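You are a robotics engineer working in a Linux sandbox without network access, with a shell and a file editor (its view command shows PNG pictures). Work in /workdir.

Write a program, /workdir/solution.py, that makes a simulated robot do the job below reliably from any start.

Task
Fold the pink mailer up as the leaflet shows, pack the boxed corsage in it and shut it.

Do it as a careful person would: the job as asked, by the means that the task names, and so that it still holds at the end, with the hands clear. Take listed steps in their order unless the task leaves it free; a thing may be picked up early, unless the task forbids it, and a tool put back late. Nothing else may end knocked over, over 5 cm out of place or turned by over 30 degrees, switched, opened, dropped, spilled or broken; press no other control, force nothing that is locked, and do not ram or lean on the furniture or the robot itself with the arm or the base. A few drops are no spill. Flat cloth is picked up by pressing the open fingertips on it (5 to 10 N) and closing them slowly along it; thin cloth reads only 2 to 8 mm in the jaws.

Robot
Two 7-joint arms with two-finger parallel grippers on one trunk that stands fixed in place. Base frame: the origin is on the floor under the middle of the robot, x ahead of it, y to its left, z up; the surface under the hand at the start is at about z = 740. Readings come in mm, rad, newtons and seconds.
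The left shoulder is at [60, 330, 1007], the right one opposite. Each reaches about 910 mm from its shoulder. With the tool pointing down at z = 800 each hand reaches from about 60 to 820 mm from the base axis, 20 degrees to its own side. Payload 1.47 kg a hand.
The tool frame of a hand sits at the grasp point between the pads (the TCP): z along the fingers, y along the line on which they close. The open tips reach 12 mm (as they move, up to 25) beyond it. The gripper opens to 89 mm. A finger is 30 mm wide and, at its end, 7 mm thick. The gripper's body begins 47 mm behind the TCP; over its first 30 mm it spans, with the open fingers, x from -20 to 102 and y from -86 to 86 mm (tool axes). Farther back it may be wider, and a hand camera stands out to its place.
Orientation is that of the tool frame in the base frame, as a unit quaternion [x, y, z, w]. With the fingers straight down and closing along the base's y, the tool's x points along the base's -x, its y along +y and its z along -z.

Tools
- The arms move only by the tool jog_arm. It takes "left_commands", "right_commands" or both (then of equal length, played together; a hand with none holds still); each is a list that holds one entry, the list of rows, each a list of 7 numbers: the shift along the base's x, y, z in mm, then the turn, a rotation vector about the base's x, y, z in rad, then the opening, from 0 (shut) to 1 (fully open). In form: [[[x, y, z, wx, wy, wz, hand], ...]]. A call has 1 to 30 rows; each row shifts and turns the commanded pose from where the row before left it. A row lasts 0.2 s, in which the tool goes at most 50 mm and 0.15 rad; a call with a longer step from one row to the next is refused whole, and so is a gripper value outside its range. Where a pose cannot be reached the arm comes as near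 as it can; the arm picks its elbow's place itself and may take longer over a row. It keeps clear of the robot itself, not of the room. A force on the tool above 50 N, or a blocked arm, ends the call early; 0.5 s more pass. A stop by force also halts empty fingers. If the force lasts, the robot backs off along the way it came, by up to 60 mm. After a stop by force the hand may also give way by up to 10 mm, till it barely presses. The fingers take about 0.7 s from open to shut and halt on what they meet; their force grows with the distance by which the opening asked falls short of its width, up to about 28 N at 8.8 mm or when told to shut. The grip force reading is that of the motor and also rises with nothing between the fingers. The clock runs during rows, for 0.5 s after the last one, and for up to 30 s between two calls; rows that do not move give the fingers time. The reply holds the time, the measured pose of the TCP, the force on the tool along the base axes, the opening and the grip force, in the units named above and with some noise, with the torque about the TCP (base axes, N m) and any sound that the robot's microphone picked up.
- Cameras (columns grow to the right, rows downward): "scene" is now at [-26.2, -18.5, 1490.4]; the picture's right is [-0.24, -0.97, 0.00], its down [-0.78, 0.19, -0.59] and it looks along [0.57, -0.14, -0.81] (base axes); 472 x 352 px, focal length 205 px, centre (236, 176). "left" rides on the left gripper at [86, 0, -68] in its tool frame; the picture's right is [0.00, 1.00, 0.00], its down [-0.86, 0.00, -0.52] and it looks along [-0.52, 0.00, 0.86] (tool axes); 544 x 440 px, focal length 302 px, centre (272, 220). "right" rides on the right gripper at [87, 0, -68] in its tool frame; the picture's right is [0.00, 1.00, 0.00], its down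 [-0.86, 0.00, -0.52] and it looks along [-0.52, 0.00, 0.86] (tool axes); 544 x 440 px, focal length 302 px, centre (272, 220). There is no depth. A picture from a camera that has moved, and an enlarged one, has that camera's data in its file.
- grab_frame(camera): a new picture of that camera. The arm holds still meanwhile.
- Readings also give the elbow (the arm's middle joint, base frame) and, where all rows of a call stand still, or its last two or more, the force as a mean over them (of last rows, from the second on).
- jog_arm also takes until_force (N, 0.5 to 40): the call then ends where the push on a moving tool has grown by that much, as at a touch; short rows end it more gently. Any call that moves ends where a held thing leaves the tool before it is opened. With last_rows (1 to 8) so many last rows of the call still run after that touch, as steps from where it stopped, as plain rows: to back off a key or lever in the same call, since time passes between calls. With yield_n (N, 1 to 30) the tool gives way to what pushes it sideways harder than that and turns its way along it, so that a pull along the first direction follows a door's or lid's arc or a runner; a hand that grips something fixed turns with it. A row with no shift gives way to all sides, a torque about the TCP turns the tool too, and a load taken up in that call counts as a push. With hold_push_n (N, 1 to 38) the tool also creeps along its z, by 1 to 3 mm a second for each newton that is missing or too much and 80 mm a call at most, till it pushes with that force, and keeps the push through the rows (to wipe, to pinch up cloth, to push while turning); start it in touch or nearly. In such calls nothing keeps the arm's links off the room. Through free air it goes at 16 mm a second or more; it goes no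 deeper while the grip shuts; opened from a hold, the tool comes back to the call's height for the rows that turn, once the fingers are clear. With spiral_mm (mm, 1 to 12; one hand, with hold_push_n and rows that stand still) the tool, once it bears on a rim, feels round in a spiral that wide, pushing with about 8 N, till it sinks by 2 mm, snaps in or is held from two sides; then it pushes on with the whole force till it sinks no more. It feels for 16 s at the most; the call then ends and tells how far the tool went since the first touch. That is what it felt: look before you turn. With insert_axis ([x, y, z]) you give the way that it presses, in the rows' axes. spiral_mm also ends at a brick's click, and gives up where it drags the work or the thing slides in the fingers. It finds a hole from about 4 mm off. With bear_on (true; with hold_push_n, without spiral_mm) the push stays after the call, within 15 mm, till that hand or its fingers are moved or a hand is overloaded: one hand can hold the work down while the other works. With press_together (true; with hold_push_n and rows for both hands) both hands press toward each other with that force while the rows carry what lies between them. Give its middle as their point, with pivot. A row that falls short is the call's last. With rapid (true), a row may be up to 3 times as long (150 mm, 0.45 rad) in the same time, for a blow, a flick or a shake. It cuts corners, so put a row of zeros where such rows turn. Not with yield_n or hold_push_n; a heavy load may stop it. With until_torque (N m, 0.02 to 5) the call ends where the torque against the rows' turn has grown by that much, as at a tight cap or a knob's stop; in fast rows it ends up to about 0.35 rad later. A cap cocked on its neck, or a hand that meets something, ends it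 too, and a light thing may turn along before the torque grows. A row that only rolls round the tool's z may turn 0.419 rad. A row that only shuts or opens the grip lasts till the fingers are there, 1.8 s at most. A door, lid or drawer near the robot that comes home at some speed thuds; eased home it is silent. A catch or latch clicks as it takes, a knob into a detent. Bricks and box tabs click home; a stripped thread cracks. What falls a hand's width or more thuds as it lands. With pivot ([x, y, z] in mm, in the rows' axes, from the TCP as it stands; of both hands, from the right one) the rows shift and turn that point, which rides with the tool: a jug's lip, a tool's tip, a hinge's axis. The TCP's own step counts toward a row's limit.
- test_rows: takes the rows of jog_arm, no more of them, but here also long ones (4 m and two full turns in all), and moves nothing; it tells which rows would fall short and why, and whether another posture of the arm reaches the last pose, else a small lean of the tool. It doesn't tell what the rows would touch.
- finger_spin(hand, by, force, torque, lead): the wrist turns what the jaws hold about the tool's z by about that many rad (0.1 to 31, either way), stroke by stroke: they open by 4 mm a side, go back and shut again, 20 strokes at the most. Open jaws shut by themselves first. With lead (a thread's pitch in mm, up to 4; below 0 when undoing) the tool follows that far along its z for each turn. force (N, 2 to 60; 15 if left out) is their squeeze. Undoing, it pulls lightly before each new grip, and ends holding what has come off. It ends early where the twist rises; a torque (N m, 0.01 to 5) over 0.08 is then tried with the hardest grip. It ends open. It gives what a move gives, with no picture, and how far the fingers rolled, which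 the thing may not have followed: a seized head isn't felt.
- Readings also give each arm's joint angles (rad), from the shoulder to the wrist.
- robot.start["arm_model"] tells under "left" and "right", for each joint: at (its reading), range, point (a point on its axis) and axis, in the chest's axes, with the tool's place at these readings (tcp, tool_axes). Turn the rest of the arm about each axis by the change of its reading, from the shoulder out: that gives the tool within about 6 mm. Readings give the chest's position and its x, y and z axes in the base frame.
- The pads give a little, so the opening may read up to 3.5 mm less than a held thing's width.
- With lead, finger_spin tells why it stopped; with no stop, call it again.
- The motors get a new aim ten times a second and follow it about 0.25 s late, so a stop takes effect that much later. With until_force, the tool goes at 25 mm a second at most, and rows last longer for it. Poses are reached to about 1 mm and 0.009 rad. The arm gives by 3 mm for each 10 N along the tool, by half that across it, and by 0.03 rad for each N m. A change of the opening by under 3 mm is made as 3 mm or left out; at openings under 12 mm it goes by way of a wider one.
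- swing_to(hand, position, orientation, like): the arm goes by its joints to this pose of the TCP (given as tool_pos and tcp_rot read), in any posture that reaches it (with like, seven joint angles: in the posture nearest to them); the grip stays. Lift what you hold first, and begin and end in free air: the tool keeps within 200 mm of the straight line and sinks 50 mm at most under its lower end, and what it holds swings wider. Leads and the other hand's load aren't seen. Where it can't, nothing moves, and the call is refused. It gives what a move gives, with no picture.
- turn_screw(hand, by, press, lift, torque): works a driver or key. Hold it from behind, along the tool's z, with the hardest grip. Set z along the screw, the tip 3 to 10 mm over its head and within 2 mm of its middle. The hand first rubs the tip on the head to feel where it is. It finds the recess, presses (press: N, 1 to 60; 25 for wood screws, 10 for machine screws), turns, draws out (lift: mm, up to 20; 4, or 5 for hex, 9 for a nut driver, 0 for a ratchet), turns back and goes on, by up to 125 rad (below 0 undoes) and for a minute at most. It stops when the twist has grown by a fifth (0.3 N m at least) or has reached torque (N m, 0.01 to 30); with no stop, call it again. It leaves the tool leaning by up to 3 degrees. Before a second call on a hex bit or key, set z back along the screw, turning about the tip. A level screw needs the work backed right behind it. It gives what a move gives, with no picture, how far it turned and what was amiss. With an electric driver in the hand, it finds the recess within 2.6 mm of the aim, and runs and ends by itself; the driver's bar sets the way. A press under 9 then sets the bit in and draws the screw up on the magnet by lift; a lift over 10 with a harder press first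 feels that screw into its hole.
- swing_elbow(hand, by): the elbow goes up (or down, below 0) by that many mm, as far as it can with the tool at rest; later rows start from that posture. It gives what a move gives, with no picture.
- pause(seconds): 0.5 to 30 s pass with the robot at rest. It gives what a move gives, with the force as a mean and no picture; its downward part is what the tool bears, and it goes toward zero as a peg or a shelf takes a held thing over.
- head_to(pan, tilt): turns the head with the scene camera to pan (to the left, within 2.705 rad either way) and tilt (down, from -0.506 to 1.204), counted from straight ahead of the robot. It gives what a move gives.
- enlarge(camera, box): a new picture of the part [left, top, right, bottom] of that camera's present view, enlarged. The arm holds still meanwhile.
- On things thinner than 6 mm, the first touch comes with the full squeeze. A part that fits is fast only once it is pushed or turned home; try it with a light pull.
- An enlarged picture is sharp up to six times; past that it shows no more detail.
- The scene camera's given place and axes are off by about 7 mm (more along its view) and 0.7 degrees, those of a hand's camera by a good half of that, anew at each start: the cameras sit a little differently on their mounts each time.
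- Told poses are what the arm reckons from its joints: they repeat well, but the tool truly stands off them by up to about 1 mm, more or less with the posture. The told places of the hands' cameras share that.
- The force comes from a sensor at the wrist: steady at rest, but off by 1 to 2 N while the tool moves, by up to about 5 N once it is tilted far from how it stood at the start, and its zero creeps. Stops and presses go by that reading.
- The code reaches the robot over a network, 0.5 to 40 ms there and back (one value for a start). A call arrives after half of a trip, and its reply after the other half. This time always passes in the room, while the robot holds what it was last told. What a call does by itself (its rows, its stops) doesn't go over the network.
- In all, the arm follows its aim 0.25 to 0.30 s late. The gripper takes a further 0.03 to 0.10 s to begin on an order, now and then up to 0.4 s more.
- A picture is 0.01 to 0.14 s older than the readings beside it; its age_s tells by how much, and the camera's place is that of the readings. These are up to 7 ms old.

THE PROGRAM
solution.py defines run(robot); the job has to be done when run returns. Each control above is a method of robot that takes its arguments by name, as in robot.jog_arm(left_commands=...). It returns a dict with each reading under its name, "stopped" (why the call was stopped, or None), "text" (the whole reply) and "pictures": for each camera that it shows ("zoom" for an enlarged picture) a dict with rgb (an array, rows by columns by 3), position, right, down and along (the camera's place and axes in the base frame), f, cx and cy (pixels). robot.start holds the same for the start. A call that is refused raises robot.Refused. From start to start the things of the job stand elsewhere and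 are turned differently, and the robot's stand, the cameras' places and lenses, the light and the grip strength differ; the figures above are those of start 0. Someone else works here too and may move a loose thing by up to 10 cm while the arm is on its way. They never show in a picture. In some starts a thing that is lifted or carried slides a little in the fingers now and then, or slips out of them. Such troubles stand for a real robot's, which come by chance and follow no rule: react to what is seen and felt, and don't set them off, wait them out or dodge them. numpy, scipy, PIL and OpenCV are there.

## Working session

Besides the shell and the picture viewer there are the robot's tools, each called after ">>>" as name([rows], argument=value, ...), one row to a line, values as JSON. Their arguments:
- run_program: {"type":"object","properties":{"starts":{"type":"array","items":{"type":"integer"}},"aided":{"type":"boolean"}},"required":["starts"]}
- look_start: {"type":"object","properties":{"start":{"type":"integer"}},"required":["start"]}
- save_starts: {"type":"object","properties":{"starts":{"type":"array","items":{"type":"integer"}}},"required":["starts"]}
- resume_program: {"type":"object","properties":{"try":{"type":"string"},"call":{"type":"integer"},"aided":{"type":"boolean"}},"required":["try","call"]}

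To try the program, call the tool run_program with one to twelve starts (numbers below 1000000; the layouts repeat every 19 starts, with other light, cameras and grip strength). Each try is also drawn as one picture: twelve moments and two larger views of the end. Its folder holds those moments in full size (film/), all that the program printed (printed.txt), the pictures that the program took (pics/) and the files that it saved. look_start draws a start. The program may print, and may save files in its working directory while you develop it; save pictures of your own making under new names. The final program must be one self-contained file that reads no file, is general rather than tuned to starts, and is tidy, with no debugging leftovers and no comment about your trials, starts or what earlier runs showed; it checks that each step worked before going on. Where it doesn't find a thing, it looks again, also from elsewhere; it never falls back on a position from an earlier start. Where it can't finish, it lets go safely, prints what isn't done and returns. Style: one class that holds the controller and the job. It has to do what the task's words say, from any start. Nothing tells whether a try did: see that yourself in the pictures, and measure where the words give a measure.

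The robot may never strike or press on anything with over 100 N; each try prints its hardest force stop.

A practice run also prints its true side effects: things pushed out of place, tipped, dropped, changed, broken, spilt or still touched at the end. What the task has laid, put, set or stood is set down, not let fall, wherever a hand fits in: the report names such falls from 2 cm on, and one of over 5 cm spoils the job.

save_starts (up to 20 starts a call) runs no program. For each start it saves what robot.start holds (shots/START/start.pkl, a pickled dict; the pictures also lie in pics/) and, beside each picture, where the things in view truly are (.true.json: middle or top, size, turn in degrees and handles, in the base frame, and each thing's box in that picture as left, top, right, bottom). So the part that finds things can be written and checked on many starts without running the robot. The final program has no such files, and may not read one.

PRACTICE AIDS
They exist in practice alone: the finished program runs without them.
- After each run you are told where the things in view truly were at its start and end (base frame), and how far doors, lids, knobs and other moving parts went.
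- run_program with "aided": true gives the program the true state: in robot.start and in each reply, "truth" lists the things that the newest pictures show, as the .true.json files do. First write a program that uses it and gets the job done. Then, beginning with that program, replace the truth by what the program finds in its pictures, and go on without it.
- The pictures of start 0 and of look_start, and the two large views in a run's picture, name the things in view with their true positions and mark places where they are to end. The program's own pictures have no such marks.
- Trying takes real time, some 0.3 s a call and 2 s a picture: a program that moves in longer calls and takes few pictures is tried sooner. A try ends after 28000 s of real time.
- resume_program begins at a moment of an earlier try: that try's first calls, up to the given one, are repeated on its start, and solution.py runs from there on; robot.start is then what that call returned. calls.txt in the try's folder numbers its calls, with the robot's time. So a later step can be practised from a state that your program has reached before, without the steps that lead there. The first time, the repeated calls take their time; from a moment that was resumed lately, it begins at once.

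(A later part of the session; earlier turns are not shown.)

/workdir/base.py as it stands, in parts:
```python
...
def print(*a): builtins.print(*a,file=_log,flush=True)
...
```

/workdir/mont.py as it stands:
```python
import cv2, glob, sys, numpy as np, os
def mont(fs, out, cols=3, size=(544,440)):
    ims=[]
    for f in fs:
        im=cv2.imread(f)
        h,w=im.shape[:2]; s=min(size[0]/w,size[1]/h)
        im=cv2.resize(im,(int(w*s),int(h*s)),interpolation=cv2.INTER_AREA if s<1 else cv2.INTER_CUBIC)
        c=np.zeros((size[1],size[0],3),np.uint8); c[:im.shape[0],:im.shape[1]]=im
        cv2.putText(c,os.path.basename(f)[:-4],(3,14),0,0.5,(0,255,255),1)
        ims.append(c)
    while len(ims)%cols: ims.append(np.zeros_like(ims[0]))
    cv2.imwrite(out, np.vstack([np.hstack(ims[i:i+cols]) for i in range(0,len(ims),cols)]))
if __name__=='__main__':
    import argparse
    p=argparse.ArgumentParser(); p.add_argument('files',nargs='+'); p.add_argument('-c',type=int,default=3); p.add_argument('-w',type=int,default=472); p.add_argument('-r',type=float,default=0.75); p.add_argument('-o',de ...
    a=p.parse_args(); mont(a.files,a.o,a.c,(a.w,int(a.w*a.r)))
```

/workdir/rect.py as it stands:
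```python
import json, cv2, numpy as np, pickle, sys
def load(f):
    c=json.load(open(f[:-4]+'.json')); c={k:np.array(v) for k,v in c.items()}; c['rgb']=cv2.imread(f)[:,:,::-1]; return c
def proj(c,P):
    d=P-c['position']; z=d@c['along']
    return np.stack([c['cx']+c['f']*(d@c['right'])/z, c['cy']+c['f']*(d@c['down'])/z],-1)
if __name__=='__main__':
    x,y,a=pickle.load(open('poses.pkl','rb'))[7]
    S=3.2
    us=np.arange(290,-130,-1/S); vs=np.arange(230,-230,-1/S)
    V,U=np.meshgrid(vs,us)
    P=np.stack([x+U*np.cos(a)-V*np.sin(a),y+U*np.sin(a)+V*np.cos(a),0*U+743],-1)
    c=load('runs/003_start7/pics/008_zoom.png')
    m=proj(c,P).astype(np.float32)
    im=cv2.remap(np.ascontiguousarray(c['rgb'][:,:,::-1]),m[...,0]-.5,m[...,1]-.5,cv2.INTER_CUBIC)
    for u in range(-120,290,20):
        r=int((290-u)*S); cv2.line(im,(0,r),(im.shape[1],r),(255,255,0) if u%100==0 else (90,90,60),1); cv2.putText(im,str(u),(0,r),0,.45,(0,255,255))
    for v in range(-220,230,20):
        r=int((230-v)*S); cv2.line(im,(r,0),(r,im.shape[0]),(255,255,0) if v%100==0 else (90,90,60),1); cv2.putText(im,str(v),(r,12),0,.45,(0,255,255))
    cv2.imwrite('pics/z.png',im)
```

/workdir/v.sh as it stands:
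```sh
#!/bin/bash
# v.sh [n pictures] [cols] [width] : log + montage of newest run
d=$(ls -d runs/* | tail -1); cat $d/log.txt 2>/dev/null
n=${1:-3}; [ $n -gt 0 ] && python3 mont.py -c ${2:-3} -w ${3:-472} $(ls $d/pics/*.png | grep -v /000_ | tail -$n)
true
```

```bash
cd /workdir && ./v.sh 0 | sed 's/| box.*t0//'
```

```text
th132 [-28.7 -56.   36.7] [-3.6 -0.2  1. ] [-1.3  2.5 34.7] fw=129.8  21 61.7
   back [-95.8 -56.   24.4] [0.4 0.5 0. ] [-1.1  2.4 34.6] fw=65.3  30 64.4
th132 [-28.5 -56.3  36.4] [-2.9 -0.6  1.9] [-0.9  2.4 34.4] fw=130.1  38 67.4
   back [-95.7 -56.4  24.2] [ 0.2  0.2 -0.1] [-1.   2.4 34.6] fw=68.6  45 70.1
th132 [-29.  -56.   36.4] [-2.5 -0.1  1.3] [-1.1  2.2 34.5] fw=129.6  52 73.0
   back [-96.3 -55.6  23.5] [ 0.1  0.2 -0.2] [-1.   2.4 34.8] fw=70.8  60 75.8
th132 [-28.8 -55.7  36.5] [-2.2 -0.9  2.4] [-0.9  2.4 34.5] fw=129.6  68 78.7
   held [-28.7 -55.8  36.4] [-2.   0.6  2.4] [-0.8  2.2 34.3] fw=129.6  79 84.2
   back [-95.7 -55.7  23.7] [0.4 0.3 0. ] [-0.8  2.2 34.4] fw=75.9  87 87.0
th132 [-29.2 -55.4  36.3] [-2.6 -0.6  1.4] [-0.7  2.2 34.2] fw=129.4  92 89.9
   held [-29.  -55.6  36.2] [-1.5  0.6  1.8] [-0.5  1.8 34.2] fw=129.7  109 100.4
   back [-96.2 -55.7  24.3] [0.3 0.3 0.2] [-0.4  1.6 34.1] fw=76.7  117 103.2
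th132 [-29.  -55.5  36.2] [-2.1 -0.4  2.1] [-0.6  1.8 34.4] fw=129.5  126 106.1
   held [-28.7 -55.7  36.1] [-1.6 -0.1  1.9] [-0.   1.3 34. ] fw=129.7  186 136.6
   back [-96.1 -55.9  23.4] [ 0.2 -0.2  0.1] [-0.2  1.4 34.3] fw=76.7  192 139.3
th132 [-29.  -55.2  35.9] [-2.4 -0.5  1.8] [-0.1  1.5 34.1] fw=129.5  197 142.3
   held [-29.  -55.4  36.1] [-1.5 -0.1  1.9] [ 0.2  1.  33.8] fw=129.3  258 172.8
   held [-29.  -55.4  36.1] [-1.3 -0.1  1.7] [ 0.3  0.7 33.8] fw=129.2  315 203.3
   back [-96.9 -55.8  23.9] [0.4 0.1 0.3] [ 0.4  1.  33.9] fw=76.7  322 206.0
th132 [-28.9 -55.3  36.1] [-1.8 -0.3  2.5] [ 0.3  1.1 34.2] fw=129.0  327 209.0
   held [-28.8 -55.7  36. ] [-1.3 -0.1  2.4] [ 0.5  0.6 33.8] fw=129.2  363 239.5
   held [-28.7 -55.7  35.9] [-1.2 -0.5  2.2] [ 0.6  0.5 33.6] fw=129.2  402 270.0
   held [-28.7 -55.7  35.9] [-1.1 -0.5  2.1] [ 0.7  0.5 33.4] fw=129.2  473 300.5
   held [-28.8 -55.7  35.8] [-1.5 -0.5  2.2] [ 0.7  0.3 33.7] fw=129.1  549 331.0
   back [-96.6 -55.5  23.4] [ 0.3 -0.3  0.3] [ 0.5  0.5 33.8] fw=76.7  556 333.7
wait [-96.6 -55.5  23.6] [ 0.3 -0.3  0.6] [ 0.6  0.5 33.7] fw=76.7  614 364.2
wait [-96.6 -55.5  23.6] [ 0.4 -0.3  0.8] [ 0.6  0.4 33.7] fw=76.7  673 394.7
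open70 [-71.5 -55.3  43.1] [ 0.6 -0.5  0.8] [ 0.6  0.6 33.9] fw=66.2  682 398.0
   back [-48.3 -55.5  45.9] [ 0.3 -0.4  0.4] [ 0.6  0.4 33.7] fw=66.2  686 399.3
open50 [-84.4 -55.1  35.1] [1.2 0.1 1.3] [ 1.   0.2 33.7] fw=46.6  691 401.1
   back [-48.5 -55.4  45.5] [ 0.2 -0.5  0.1] [ 0.5  0.4 33.8] fw=61.4  695 402.8
open30 [-94.4 -55.3  22.3] [1.6 0.4 1.9] [ 0.8  0.3 33.6] fw=25.8  702 405.0
   back [-47.9 -55.   45.3] [ 0.3 -0.1  0.3] [ 0.7  0.4 33.7] fw=49.9  707 407.1
```

```bash
cd /workdir
cat > room.py <<'EOF'
import pickle, json, numpy as np, cv2
from rect import proj
ims=[]
for i in range(19):
    s=pickle.load(open(f'shots/{i}/start.pkl','rb')); c=s['pictures']['scene']
    S=0.33
    xs=np.arange(1100,100,-1/S); ys=np.arange(550,-850,-1/S)
    Y,X=np.meshgrid(ys,xs)
    m=proj(c,np.stack([X,Y,0*X+740],-1)).astype(np.float32)
    im=cv2.remap(np.ascontiguousarray(c['rgb'][:,:,::-1]),m[...,0]-.5,m[...,1]-.5,cv2.INTER_LINEAR)
    im=np.clip(im*(110/np.median(im)),0,255).astype(np.uint8)
    for u in range(200,1100,200):
        r=int((1100-u)*S); im[r,::4]=(255,255,0); cv2.putText(im,str(u),(0,r),0,.35,(0,255,255))
    for v in range(-800,550,200):
        r=int((550-v)*S); im[::4,r]=(255,255,0); cv2.putText(im,str(v),(r,12),0,.35,(0,255,255))
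    cv2.putText(im,str(i),(10,40),0,.8,(0,0,255),2)
    ims.append(im)
ims.append(0*im)
cv2.imwrite('pics/z.png',np.vstack([np.hstack(ims[i*4:i*4+4]) for i in range(5)]))
EOF
python3 room.py; python3 -c "import mujoco" ; pip list 2>/dev/null | head -30; which gcc g++ cc
```

```text
which: no gcc in (/usr/local/sbin:/usr/local/bin:/usr/sbin:/usr/bin:/sbin:/bin)
which: no g++ in (/usr/local/sbin:/usr/local/bin:/usr/sbin:/usr/bin:/sbin:/bin)
which: no cc in (/usr/local/sbin:/usr/local/bin:/usr/sbin:/usr/bin:/sbin:/bin)
```

View /workdir/pics/z.png

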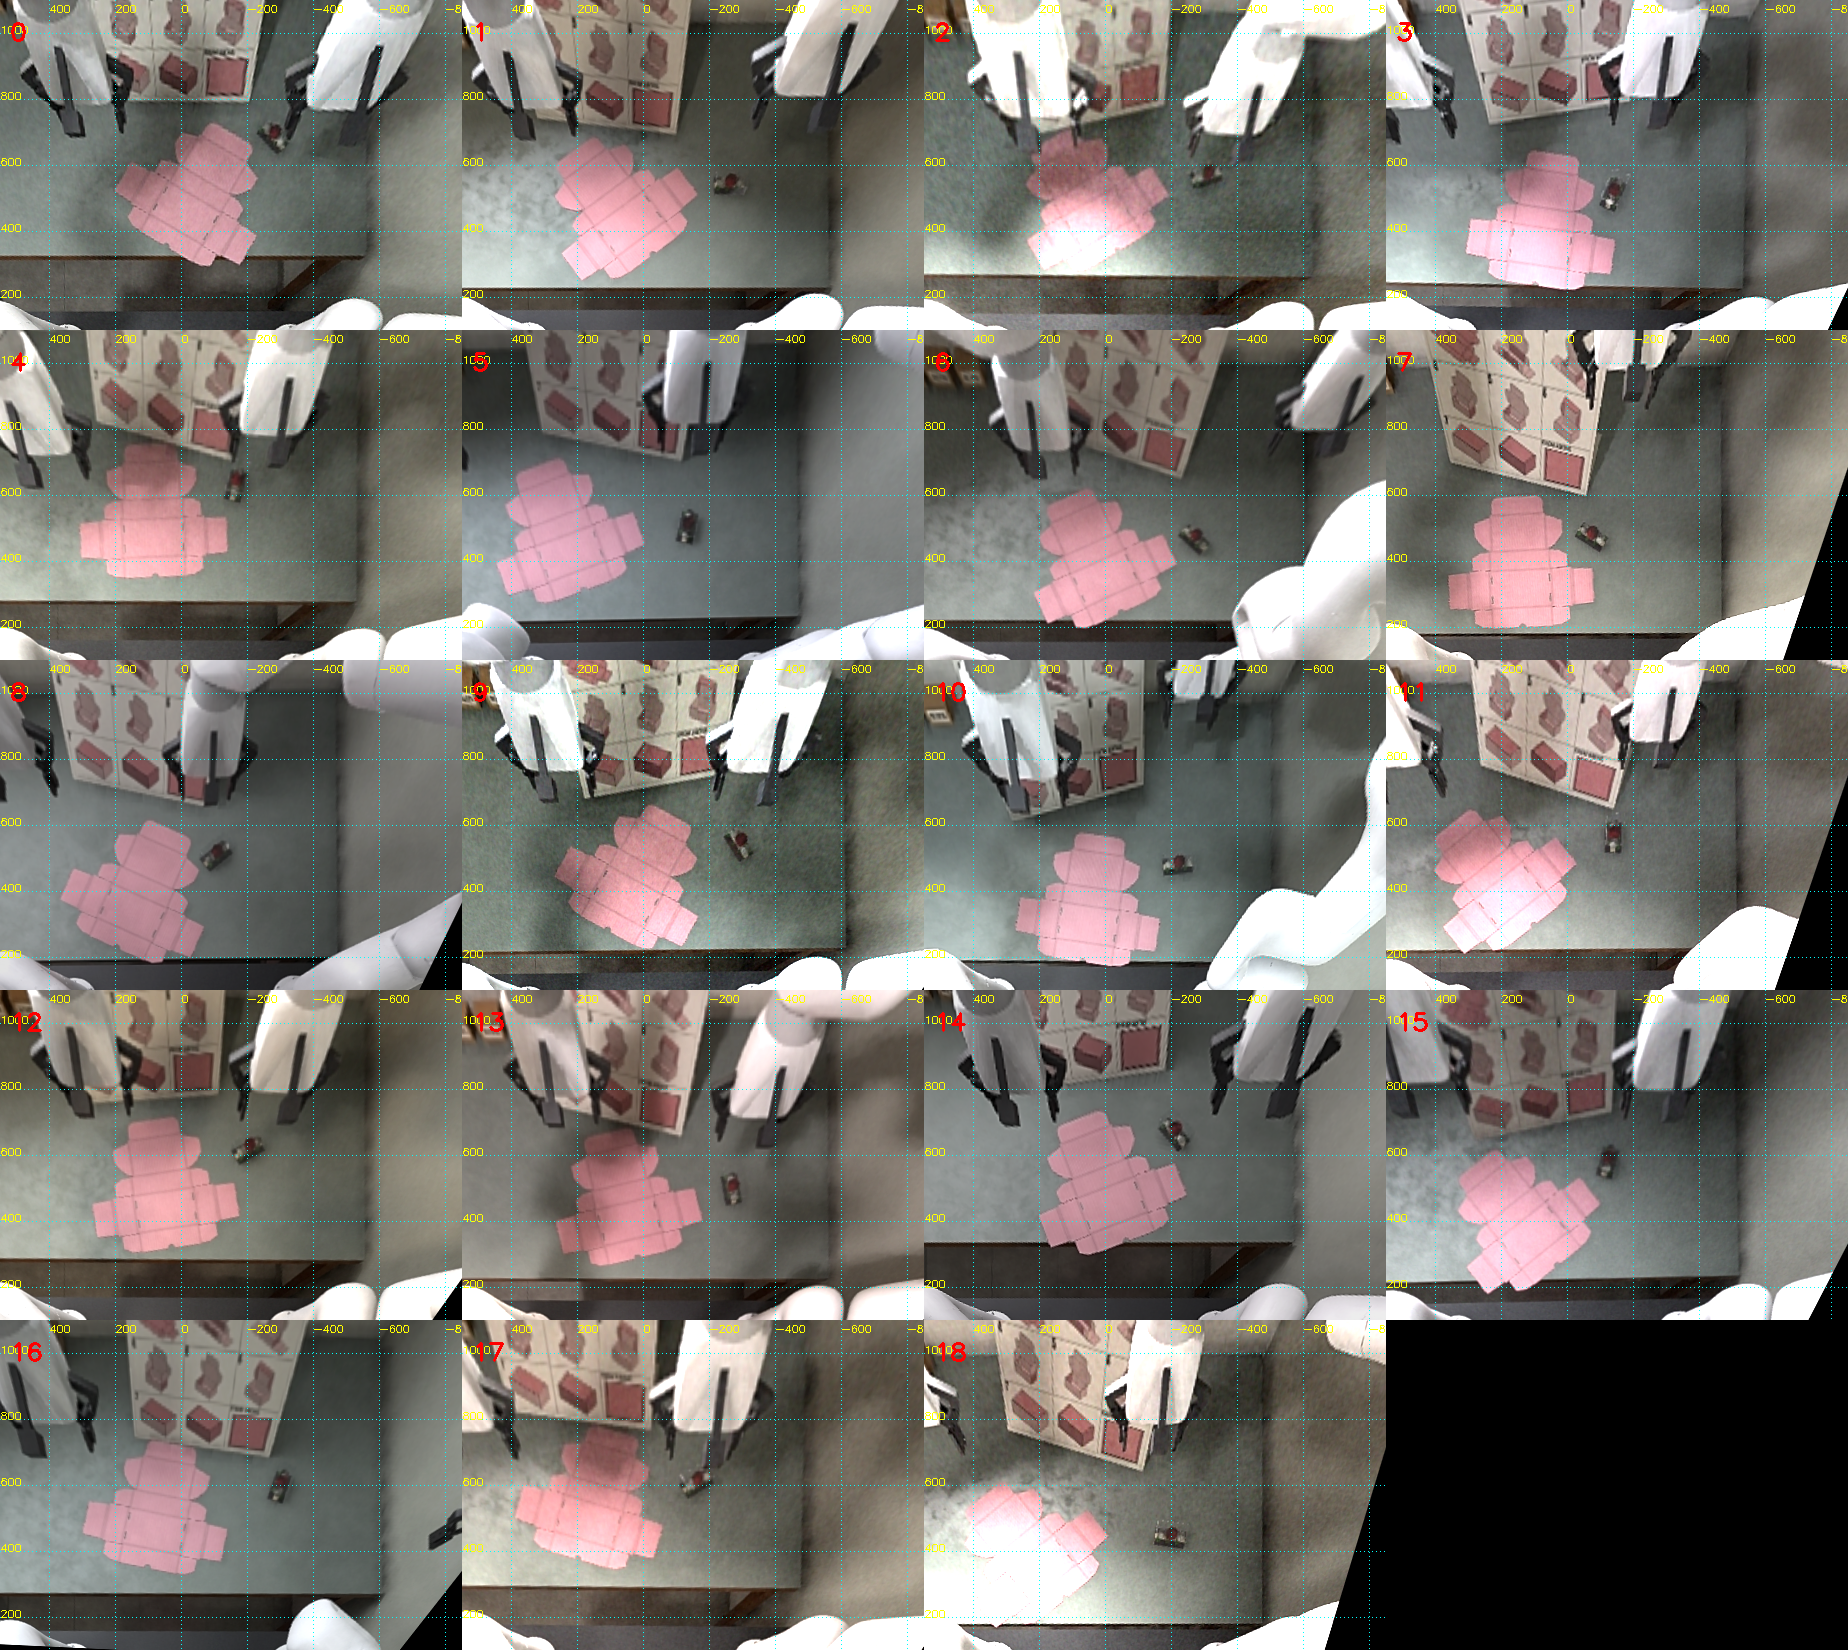

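```bash
cd /workdir && ls && cat base.py && cat mk.sh v.sh && python3 -c "import mujoco; print(mujoco.__version__)"
```

```text
all_scene.png
base.py
e1.py
e2.py
e3.py
e4.py
geo.py
mk.sh
mont.py
pics
poses.pkl
rect.py
room.py
runs
shots
solution.py
start0
v.sh
import numpy as np, json, cv2
from scipy.spatial.transform import Rotation as Rot
np.set_printoptions(precision=1, suppress=True, linewidth=200)
import builtins
_log=open('log.txt','w')
def print(*a): builtins.print(*a,file=_log,flush=True)
POSES=[(456.4,-21.1,-30.56),(421.4,31.7,36.66),(451.2,28.2,31.35),(343.8,88.7,-7.16),(466.7,86.3,2.5),(426.5,211.4,19.23),(357.9,-0.7,24.7),(314.6,138.2,2.69),(320.1,156.5,-24.74),(389.7,39.5,-29.27),(292.3,51.9,-8.07),(392.6,168.,38.18),(428.1,39.9,8.9),(405.1,43.6,13.74),(439.5,-23.7,20.83),(361.7,99.9,37.3),(471.2,84.2,-11.25),(472.5,172.1,-15.73),(344.9,194.,38.87)]
def A(*x): return np.array(x,float)
def unit(v): v=np.array(v,float); return v/np.linalg.norm(v)
def Rz(d): return Rot.from_euler('z',d,degrees=True).as_matrix()
def Ry(d): return Rot.from_euler('y',d,degrees=True).as_matrix()
def Rx(d): return Rot.from_euler('x',d,degrees=True).as_matrix()
DOWN=np.diag([-1.,1,-1])
def frame(z,x):
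    z=unit(z); x=np.array(x,float); x=unit(x-z*(x@z)); return np.stack([x,np.cross(z,x),z],1)
class C:
    def __init__(s,robot):
        s.r=robot; s.last=robot.start; s.cmd={}; s.grip={}; s.truth={}
        for h in ('left','right'):
            s.sync(h); s.grip[h]=float(np.clip(s.last[h+'_opening']/89,0,1))
            if s.grip[h]<0.03: s.grip[h]=0
        s.note(robot.start)
        s.o=A(0,0,740); s.B=np.eye(3)
        if 'pink mailer' in s.truth: s.from_truth()
    def from_truth(s):
        m=s.truth['pink mailer']; x,y=m['centre'][:2]; a=m['yaw']+90
        for p in POSES:
            if abs(p[0]-x)<.8 and abs(p[1]-y)<.8 and abs(p[2]-a)<.7: x,y,a=p
        s.o=A(x,y,740); s.B=Rz(a)
    def note(s,r):
        if 'left_tool_pos' in r: s.last=r
        s.fresh=set()
        for t in r.get('truth') or []: s.truth[t['name']]=t; s.fresh.add(t['name'])
        if r.get('stopped') and 'as much as was asked' not in r['stopped']: print('STOP',r['stopped'][:110])
        return r
    def pose(s,h): return np.array(s.last[h+'_tool_pos'],float),Rot.from_quat(s.last[h+'_tcp_rot']).as_matrix()
    def sync(s,h): s.cmd[h]=s.pose(h)
    def W(s,p): return s.o+s.B@np.array(p,float)
    def L(s,p): return s.B.T@(np.array(p,float)-s.o)
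    def force(s,h): return s.B.T@np.array(s.last[h+'_contact_force'])
    def rows(s,h,way,step,turn):
        p,R=s.cmd[h]; g=s.grip[h]; out=[]
        for w in way:
            q,Q=w[0],w[1]
            if len(w)>2: g=w[2]
            d=q-p; rv=Rot.from_matrix(Q@R.T).as_rotvec()
            n=max(1,int(np.ceil(max(np.linalg.norm(d)/step,np.linalg.norm(rv)/turn))))
            out+=[[*(d/n),*(rv/n),g]]*n; p,R=q,Q
        return out,(p,R),g
    def go(s,left=None,right=None,step=40,turn=0.14,**kw):
        rows={}
        for h,way in (('left',left),('right',right)):
            if way is not None: rows[h],s.cmd[h],s.grip[h]=s.rows(h,way,step,turn)
        n=max(len(v) for v in rows.values())
        for h in rows: rows[h]=rows[h]+[[0,0,0,0,0,0,s.grip[h]]]*(n-len(rows[h]))
        for i in range(0,n,30):
            r=s.note(s.r.jog_arm(**{h+'_commands':[[[float(x) for x in row] for row in v[i:i+30]]] for h,v in rows.items()},**kw))
            if r['stopped']: break
        if r['stopped'] or 'hold_push_n' in kw or 'until_force' in kw:
            for h in rows: s.sync(h)
        else:
            for h in rows:
                e=s.pose(h)[0]-s.cmd[h][0]; er=Rot.from_matrix(s.pose(h)[1]@s.cmd[h][1].T).magnitude()
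                if np.linalg.norm(e)>4 or er>0.04: print('OFF',h,e,round(er,3),[l[:220] for l in r['text'].split('\n') if l.split(':')[0] not in r or l.startswith('note')])
        return r
    def at(s,p,R,tip=(0,0,25),g=None):
        Q=s.B@R; w=(s.W(p)-Q@np.array(tip,float),Q)
        return w if g is None else w+(g,)
    def tip(s,h,tip=(0,0,25)):
        p,R=s.pose(h); return s.L(p+R@np.array(tip,float))
    def pic(s,c): return s.note(s.r.grab_frame(camera=c))['pictures'][c]
    def zoom(s,p=(0,0,30),half=60,cam='scene'):
        if not hasattr(s,'sc'): s.sc=s.pic('scene')
        c=s.sc; d=s.W(p)-c['position']; z=d@c['along']; x=c['cx']+c['f']*(d@c['right'])/z; y=c['cy']+c['f']*(d@c['down'])/z
        return s.note(s.r.enlarge(camera='scene',box=[int(x-half),int(y-half*.75),int(x+half),int(y+half*.75)]))
    def ang(s):
        o={}
        for n,t in s.truth.items():
            if 'now' in t and n in s.fresh and abs(t['now'])>0.4: o[''.join(w[0] for w in n.split()[2:]) if n!='pink mailer lid' else 'lid']=round(t['now'],1)
        m=s.truth.get('pink mailer')
        return ' '.join(f'{k}={v}' for k,v in sorted(o.items()))+(f" | box {s.L(m['centre'])} y{m['yaw']} t{m['tilt']}" if m else '')
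    def show(s,tag,*hs):
        print(tag,*[f"{h[0]}:{s.tip(h)} F{s.force(h)}" for h in hs],s.ang())
#!/bin/bash
cat base.py "$@" > solution.py
#!/bin/bash
# v.sh [n pictures] [cols] [width] : log + montage of newest run
d=$(ls -d runs/* | tail -1); cat $d/log.txt 2>/dev/null
n=${1:-3}; [ $n -gt 0 ] && python3 mont.py -c ${2:-3} -w ${3:-472} $(ls $d/pics/*.png | grep -v /000_ | tail -$n)
true
3.10.0
```

View /workdir/start0/pics/000_scene.png

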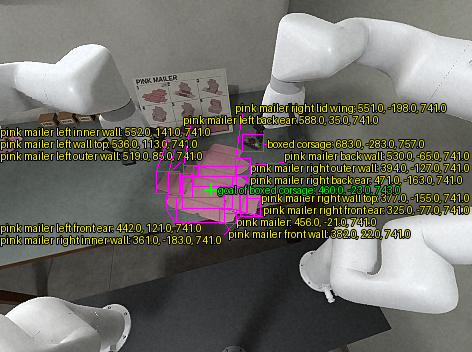

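```bash
cd /workdir && cat e4.py e3.py rect.py mont.py geo.py; ls runs pics shots/0 shots/0/pics; cat shots/0/pics/000_scene.true.json | head -c 5000
```

```text
def run(robot):
    import time
    c=C(robot)
    c.pic('right'); c.from_truth()
    def S(tag): print(tag,c.tip('right',P),c.force('right'),c.force('left'),c.ang(),round(time.time()-t0),c.last['clock'])
    t0=time.time()
    def pt(th,r=45,v=-55):
        t=np.radians(th); return A(-56.5-r*np.cos(t)-1.5*np.sin(t),v,1.5+r*np.sin(t)-1.5*np.cos(t))
    p,R=c.cmd['right']
    c.go(right=[(p+A(-30,0,0),R),(p+A(-30,-50,90),R)])
    R=Rx(15)@DOWN;P=(15*np.sign(R[0,0]),0,24.5)
    c.go(right=[c.at(A(-135,-70,90),R,P,g=0),c.at(A(-125,-55,20),R,P,g=0)])
    last=25; th=132
    for hold in [0,0,0,5,10,30,60,120]:
        c.go(right=[c.at(pt(t),R,P) for t in range(last,th+1,10)]+[c.at(pt(th),R,P)],step=15); S(f'th{th}')
        while hold>0: c.note(robot.pause(seconds=min(30,hold))); hold-=30; S('   held')
        c.go(right=[c.at(pt(t),R,P) for t in range(th,last-1,-10)],step=15); S(f'   back')
    for i in range(2):
        c.note(robot.pause(seconds=30)); S('wait')
    # pushed back open
    c.go(right=[c.at(A(-100,-55,80),R,P),c.at(A(0,-55,80),R,P),c.at(A(0,-55,45),R,P)])
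    P=(-15*np.sign(R[0,0]),0,24.5)
    for th in (70,50,30):
        c.go(right=[c.at(pt(t)+A(3,0,0),R,P) for t in range(100,th-1,-10)],step=15); S(f'open{th}')
        c.go(right=[c.at(pt(t)+A(3,0,0),R,P) for t in range(th,101,10)],step=15); S(f'   back')
def run(robot):
    c=C(robot)
    RL=Rx(-35)@Rz(0)@DOWN
    c.go(left=[c.at((35,40,60),RL,g=0)],right=[c.at((-135,-130,200),Rz(-90)@DOWN,g=1)])
    c.go(left=[c.at((35,30,10),RL)])
    c.go(left=[c.cmd['left']]*10,hold_push_n=35,bear_on=True,insert_axis=[0,0,-1]); c.show('hold','left'); 
    def S(tag): print(tag,c.tip('right',P),c.force('right'),c.force('left'),c.ang())
    for phi,pre in [(3,7),(3,10)]:
        R=Ry(-phi)@Rz(-90)@DOWN
        sg=-np.sign(R[0,1]); P=(0,sg*44.5,12)
        c.go(right=[c.at((-125,-30,40),R,P)])
        c.go(right=[c.at((-125,-30,5),R,P)])
        c.go(right=[c.at((-125,-30,-4),R,P)],step=1,until_force=2); S('table')
        z=c.tip('right',P)[2]
        c.from_truth()
        p0=A(-115+pre,-30,z)
        way=[c.at(p0-A(pre+2,0,0),R,P),c.at(p0-A(pre/2,0,0),R,P),c.at(p0,R,P),c.at(p0,R,P)]
        for th in range(10,46,10):
            r=58; t=np.radians(th)
            way.append(c.at(p0+A(r-r*np.cos(t),0,r*np.sin(t)),R,P))
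        c.go(right=way); S(f'th{th}')
        c.pic('right')
        if c.truth['pink mailer front wall']['now']>4: break
    else: return
    c.from_truth()
    def pt(th,r=45):
        t=np.radians(th); return A(-56.5-r*np.cos(t)-1.5*np.sin(t),-30,1.5+r*np.sin(t)-1.5*np.cos(t))
    c.go(right=[c.at(A(-125,-30,30),R,P)],step=10); S('off')
    R=Ry(-15)@Rz(-90)@DOWN
    c.go(right=[c.at(A(-125,-30,2.5),R,P),c.at(A(-108,-30,2.5),R,P)],step=5); S('under')
    c.go(right=[c.at(pt(10,42),R,P)],step=5); S('under')
    last=15
    for th in [30,45,60,75,90]:
        c.go(right=[c.at(pt(t),R,P) for t in range(last,th+1,5)]+[c.at(pt(th),R,P)]*2,step=5); S(f'th{th}')
        last=max(th-70,5)
        c.go(right=[c.at(pt(t),R,P) for t in range(th,last-1,-5)],step=5); S(f'   back')
    c.pic('right')
    R=DOWN;P=(15*np.sign(R[0,0]),0,24.5)
    c.go(right=[c.at(A(-135,-30,20),R,P,g=0)]*4)
    last=25
    for th in [90,105,120,135,150,165]:
        c.go(right=[c.at(pt(t),R,P) for t in range(last,th+1,5)]+[c.at(pt(th),R,P)]*2,step=5); S(f'th{th}')
        last=max(th-90,5)
        c.go(right=[c.at(pt(t),R,P) for t in range(th,last-1,-5)],step=5); S(f'   back')
    c.pic('right')
    for i in range(2):
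        c.note(robot.pause(seconds=10)); c.show('wait')
import json, cv2, numpy as np, pickle, sys
def load(f):
    c=json.load(open(f[:-4]+'.json')); c={k:np.array(v) for k,v in c.items()}; c['rgb']=cv2.imread(f)[:,:,::-1]; return c
def proj(c,P):
    d=P-c['position']; z=d@c['along']
    return np.stack([c['cx']+c['f']*(d@c['right'])/z, c['cy']+c['f']*(d@c['down'])/z],-1)
if __name__=='__main__':
    x,y,a=pickle.load(open('poses.pkl','rb'))[7]
    S=3.2
    us=np.arange(290,-130,-1/S); vs=np.arange(230,-230,-1/S)
    V,U=np.meshgrid(vs,us)
    P=np.stack([x+U*np.cos(a)-V*np.sin(a),y+U*np.sin(a)+V*np.cos(a),0*U+743],-1)
    c=load('runs/003_start7/pics/008_zoom.png')
    m=proj(c,P).astype(np.float32)
    im=cv2.remap(np.ascontiguousarray(c['rgb'][:,:,::-1]),m[...,0]-.5,m[...,1]-.5,cv2.INTER_CUBIC)
    for u in range(-120,290,20):
        r=int((290-u)*S); cv2.line(im,(0,r),(im.shape[1],r),(255,255,0) if u%100==0 else (90,90,60),1); cv2.putText(im,str(u),(0,r),0,.45,(0,255,255))
    for v in range(-220,230,20):
        r=int((230-v)*S); cv2.line(im,(r,0),(r,im.shape[0]),(255,255,0) if v%100==0 else (90,90,60),1); cv2.putText(im,str(v),(r,12),0,.45,(0,255,255))
    cv2.imwrite('pics/z.png',im)
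import cv2, glob, sys, numpy as np, os
def mont(fs, out, cols=3, size=(544,440)):
    ims=[]
    for f in fs:
        im=cv2.imread(f)
        h,w=im.shape[:2]; s=min(size[0]/w,size[1]/h)
        im=cv2.resize(im,(int(w*s),int(h*s)),interpolation=cv2.INTER_AREA if s<1 else cv2.INTER_CUBIC)
        c=np.zeros((size[1],size[0],3),np.uint8); c[:im.shape[0],:im.shape[1]]=im
        cv2.putText(c,os.path.basename(f)[:-4],(3,14),0,0.5,(0,255,255),1)
        ims.append(c)
    while len(ims)%cols: ims.append(np.zeros_like(ims[0]))
    cv2.imwrite(out, np.vstack([np.hstack(ims[i:i+cols]) for i in range(0,len(ims),cols)]))
if __name__=='__main__':
    import argparse
    p=argparse.ArgumentParser(); p.add_argument('files',nargs='+'); p.add_argument('-c',type=int,default=3); p.add_argument('-w',type=int,default=472); p.add_argument('-r',type=float,default=0.75); p.add_argument('-o',default='pics/z.png')
    a=p.parse_args(); mont(a.files,a.o,a.c,(a.w,int(a.w*a.r)))
import pickle, json, numpy as np, cv2
from collections import defaultdict
T=[]
for i in range(19):
    t={}
    for c in ['scene','left','right']:
        for x in json.load(open(f'shots/{i}/pics/000_{c}.true.json'))['things']: t[x['name']]=x
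    T.append(t)
poses=[[*t['pink mailer']['centre'][:2],np.radians(t['pink mailer']['yaw']+90)] for t in T]
def pts(t):
    for n,x in t.items():
        if 'pink' not in n: continue
        for k in ['centre','pivot','handles','top']:
            if k in x: yield (n,k),np.array(x[k]).reshape(-1,3)[0][:2]
for it in range(6):
    acc=defaultdict(list)
    for t,(x,y,a) in zip(T,poses):
        R=np.array([[np.cos(a),-np.sin(a)],[np.sin(a),np.cos(a)]])
        for k,p in pts(t): acc[k].append(R.T@(p-[x,y]))
    M={k:np.mean(v,0) for k,v in acc.items()}
    for i,t in enumerate(T):
        A=np.array([M[k] for k,p in pts(t)]);B=np.array([p for k,p in pts(t)])
        a0,b0=A.mean(0),B.mean(0); H=(A-a0).T@(B-b0); a=np.arctan2(H[0,1]-H[1,0],H[0,0]+H[1,1])
        R=np.array([[np.cos(a),-np.sin(a)],[np.sin(a),np.cos(a)]]); poses[i]=[*(b0-R@a0),a]
for k in sorted(M): print(k,np.round(M[k],1),len(acc[k]))
for i,p in enumerate(poses): print(i,np.round(p[:2],1),round(np.degrees(p[2]),2))
pickle.dump(poses,open('poses.pkl','wb'))
pics:
z.png

runs:
002_start7
003_start7
004_start7
005_start4
006_start4
007_start4
008_start4
009_start4
010_start4
011_start4
012_start4
013_start4
014_start4

shots/0:
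pics
start.pkl

shots/0/pics:
000_left.json
000_left.png
000_left.true.json
000_right.json
000_right.png
000_right.true.json
000_scene.json
000_scene.png
000_scene.true.json
{"time_s": 0.0, "things": [{"name": "pink mailer", "centre": [456.0, -21.0, 741.0], "size": [186.0, 113.0, 3.0], "yaw": -121.0, "tilt": 0, "foot_top_z": [740.0, 743.0], "box": [182, 176, 232, 208]}, {"name": "boxed corsage", "centre": [683.0, -283.0, 757.0], "size": [94.0, 54.0, 34.0], "yaw": 43.0, "tilt": 0, "foot_top_z": [740.0, 774.0], "box": [242, 134, 263, 151]}, {"name": "pink mailer inside", "top": [460.0, -23.0, 743.0], "size": [142.0, 86.0], "yaw": -121.0}, {"name": "pink mailer left front ear", "centre": [442.0, 121.0, 741.0], "handles": [[455.0, 136.0, 741.0]], "moves": "turns", "axis": [0.86, -0.51, 0.0], "pivot": [427.0, 100.0, 741.0], "now": -0.0, "shut_open": [90.0, 0.0], "box": [166, 195, 182, 209]}, {"name": "pink mailer left outer wall", "centre": [519.0, 85.0, 741.0], "moves": "turns", "axis": [0.86, -0.51, 0.0], "pivot": [504.0, 59.0, 741.0], "now": -0.0, "shut_open": [90.0, 0.0], "box": [168, 173, 192, 197]}, {"name": "pink mailer left wall top", "centre": [536.0, 113.0, 741.0], "moves": "turns", "axis": [0.86, -0.51, 0.0], "pivot": [534.0, 110.0, 741.0], "now": 0.0, "shut_open": [90.0, 0.0], "box": [168, 173, 180, 193]}, {"name": "pink mailer left inner wall", "centre": [552.0, 141.0, 741.0], "handles": [[563.0, 159.0, 741.0]], "moves": "turns", "axis": [0.86, -0.51, 0.0], "pivot": [537.0, 116.0, 741.0], "now": 0.0, "shut_open": [90.0, 0.0], "box": [156, 171, 179, 193]}, {"name": "pink mailer front wall", "centre": [382.0, 22.0, 741.0], "moves": "turns", "axis": [0.51, 0.86, 0.0], "pivot": [408.0, 8.0, 741.0], "now": 0.0, "shut_open": [90.0, 0.0], "box": [176, 197, 224, 222]}, {"name":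 "pink mailer right inner wall", "centre": [361.0, -183.0, 741.0], "handles": [[350.0, -201.0, 741.0]], "moves": "turns", "axis": [-0.86, 0.51, 0.0], "pivot": [375.0, -158.0, 741.0], "now": 0.0, "shut_open": [90.0, 0.0], "box": [240, 190, 260, 216]}, {"name": "pink mailer right wall top", "centre": [377.0, -155.0, 741.0], "moves": "turns", "axis": [-0.86, 0.51, 0.0], "pivot": [379.0, -152.0, 741.0], "now": 0.0, "shut_open": [90.0, 0.0], "box": [239, 190, 247, 212]}, {"name": "pink mailer left back ear", "centre": [588.0, 35.0, 741.0], "handles": [[594.0, 54.0, 741.0]], "moves": "turns", "axis": [0.86, -0.51, 0.0], "pivot": [577.0, 12.0, 741.0], "now": 0.0, "shut_open": [90.0, 0.0], "box": [183, 165, 198, 175]}, {"name": "pink mailer right back ear", "centre": [471.0, -163.0, 741.0], "handles": [[457.0, -178.0, 741.0]], "moves": "turns", "axis": [-0.86, 0.51, 0.0], "pivot": [485.0, -143.0, 741.0], "now": 0.0, "shut_open": [90.0, 0.0], "box": [232, 176, 246, 188]}, {"name": "pink mailer right outer wall", "centre": [394.0, -127.0, 741.0], "moves": "turns", "axis": [-0.86, 0.51, 0.0], "pivot": [409.0, -101.0, 741.0], "now": -0.0, "shut_open": [90.0, 0.0], "box": [224, 186, 246, 213]}, {"name": "pink mailer right lid wing", "centre": [551.0, -198.0, 741.0], "handles": [[551.0, -221.0, 741.0]], "moves": "turns", "axis": [-0.86, 0.51, 0.0], "pivot": [560.0, -178.0, 741.0], "now": 0.0, "shut_open": [90.0, 0.0], "box": [235, 158, 250, 175]}, {"name": "pink mailer back wall", "centre": [530.0, -65.0, 741.0], "moves": "turns", "axis": [-0.51, -0.86, 0.0], "pivot": [505.0, -50.0, 741.0], "now": -0.0, "shut_open": [90.0, 0.0], "box": [193, 166, 236, 186]}, {"name": "pink mailer right front ear", "centre": [325.0, -77.0, 741.0], "handles": [[318.0, -96.0, 741.0]], "moves": "turns", "axis":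 [-0.86, 0.51, 0.0], "pivot": [336.0, -54.0, 741.0], "now": -0.0, "shut_open": [90.0, 0.0], "box": [219, 209, 236, 223]}]}
```

```bash
cd /workdir && ls runs/002_start7/pics runs/003_start7/pics runs/012_start4/pics runs/013_start4/pics; python3 -c "
import os
os.environ['MUJOCO_GL']='osmesa'
try:
    import mujoco
    m=mujoco.MjModel.from_xml_string('<mujoco><worldbody><geom size=\"1\"/></worldbody></mujoco>');r=mujoco.Renderer(m);print('osmesa ok')
except Exception as e: print('ERR',repr(e)[:200])
"; MUJOCO_GL=egl python3 -c "
import mujoco
m=mujoco.MjModel.from_xml_string('<mujoco><worldbody><geom size=\"1\"/></worldbody></mujoco>');r=mujoco.Renderer(m);print('egl ok')" 2>&1 | tail -1; pip list 2>/dev/null | head -80 | tr -s ' ' | tr '\n' ';'
```

```text
runs/002_start7/pics:
000_left.json
000_left.png
000_right.json
000_right.png
000_scene.json
000_scene.png
002_zoom.json
002_zoom.png
003_zoom.json
003_zoom.png
004_zoom.json
004_zoom.png
005_zoom.json
005_zoom.png
006_zoom.json
006_zoom.png
007_zoom.json
007_zoom.png
008_zoom.json
008_zoom.png

runs/003_start7/pics:
000_left.json
000_left.png
000_right.json
000_right.png
000_scene.json
000_scene.png
002_zoom.json
002_zoom.png
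003_zoom.json
003_zoom.png
004_zoom.json
004_zoom.png
005_zoom.json
005_zoom.png
006_zoom.json
006_zoom.png
007_zoom.json
007_zoom.png
008_zoom.json
008_zoom.png
011_left.json
011_left.png
013_left.json
013_left.png
014_scene.json
014_scene.png

runs/012_start4/pics:
000_left.json
000_left.png
000_right.json
000_right.png
000_scene.json
000_scene.png
010_right.json
010_right.png
016_right.json
016_right.png
035_right.json
035_right.png
055_right.json
055_right.png

runs/013_start4/pics:
036_right.json
036_right.png
071_right.json
071_right.png
ERR AttributeError("'NoneType' object has no attribute 'glGetError'")
AttributeError: 'NoneType' object has no attribute 'eglQueryString'
```

```bash
cd /workdir && python3 mont.py -c 3 -w 520 runs/002_start7/pics/00[2-6]_zoom.png runs/003_start7/pics/008_zoom.png
```

```text
(no output)
```

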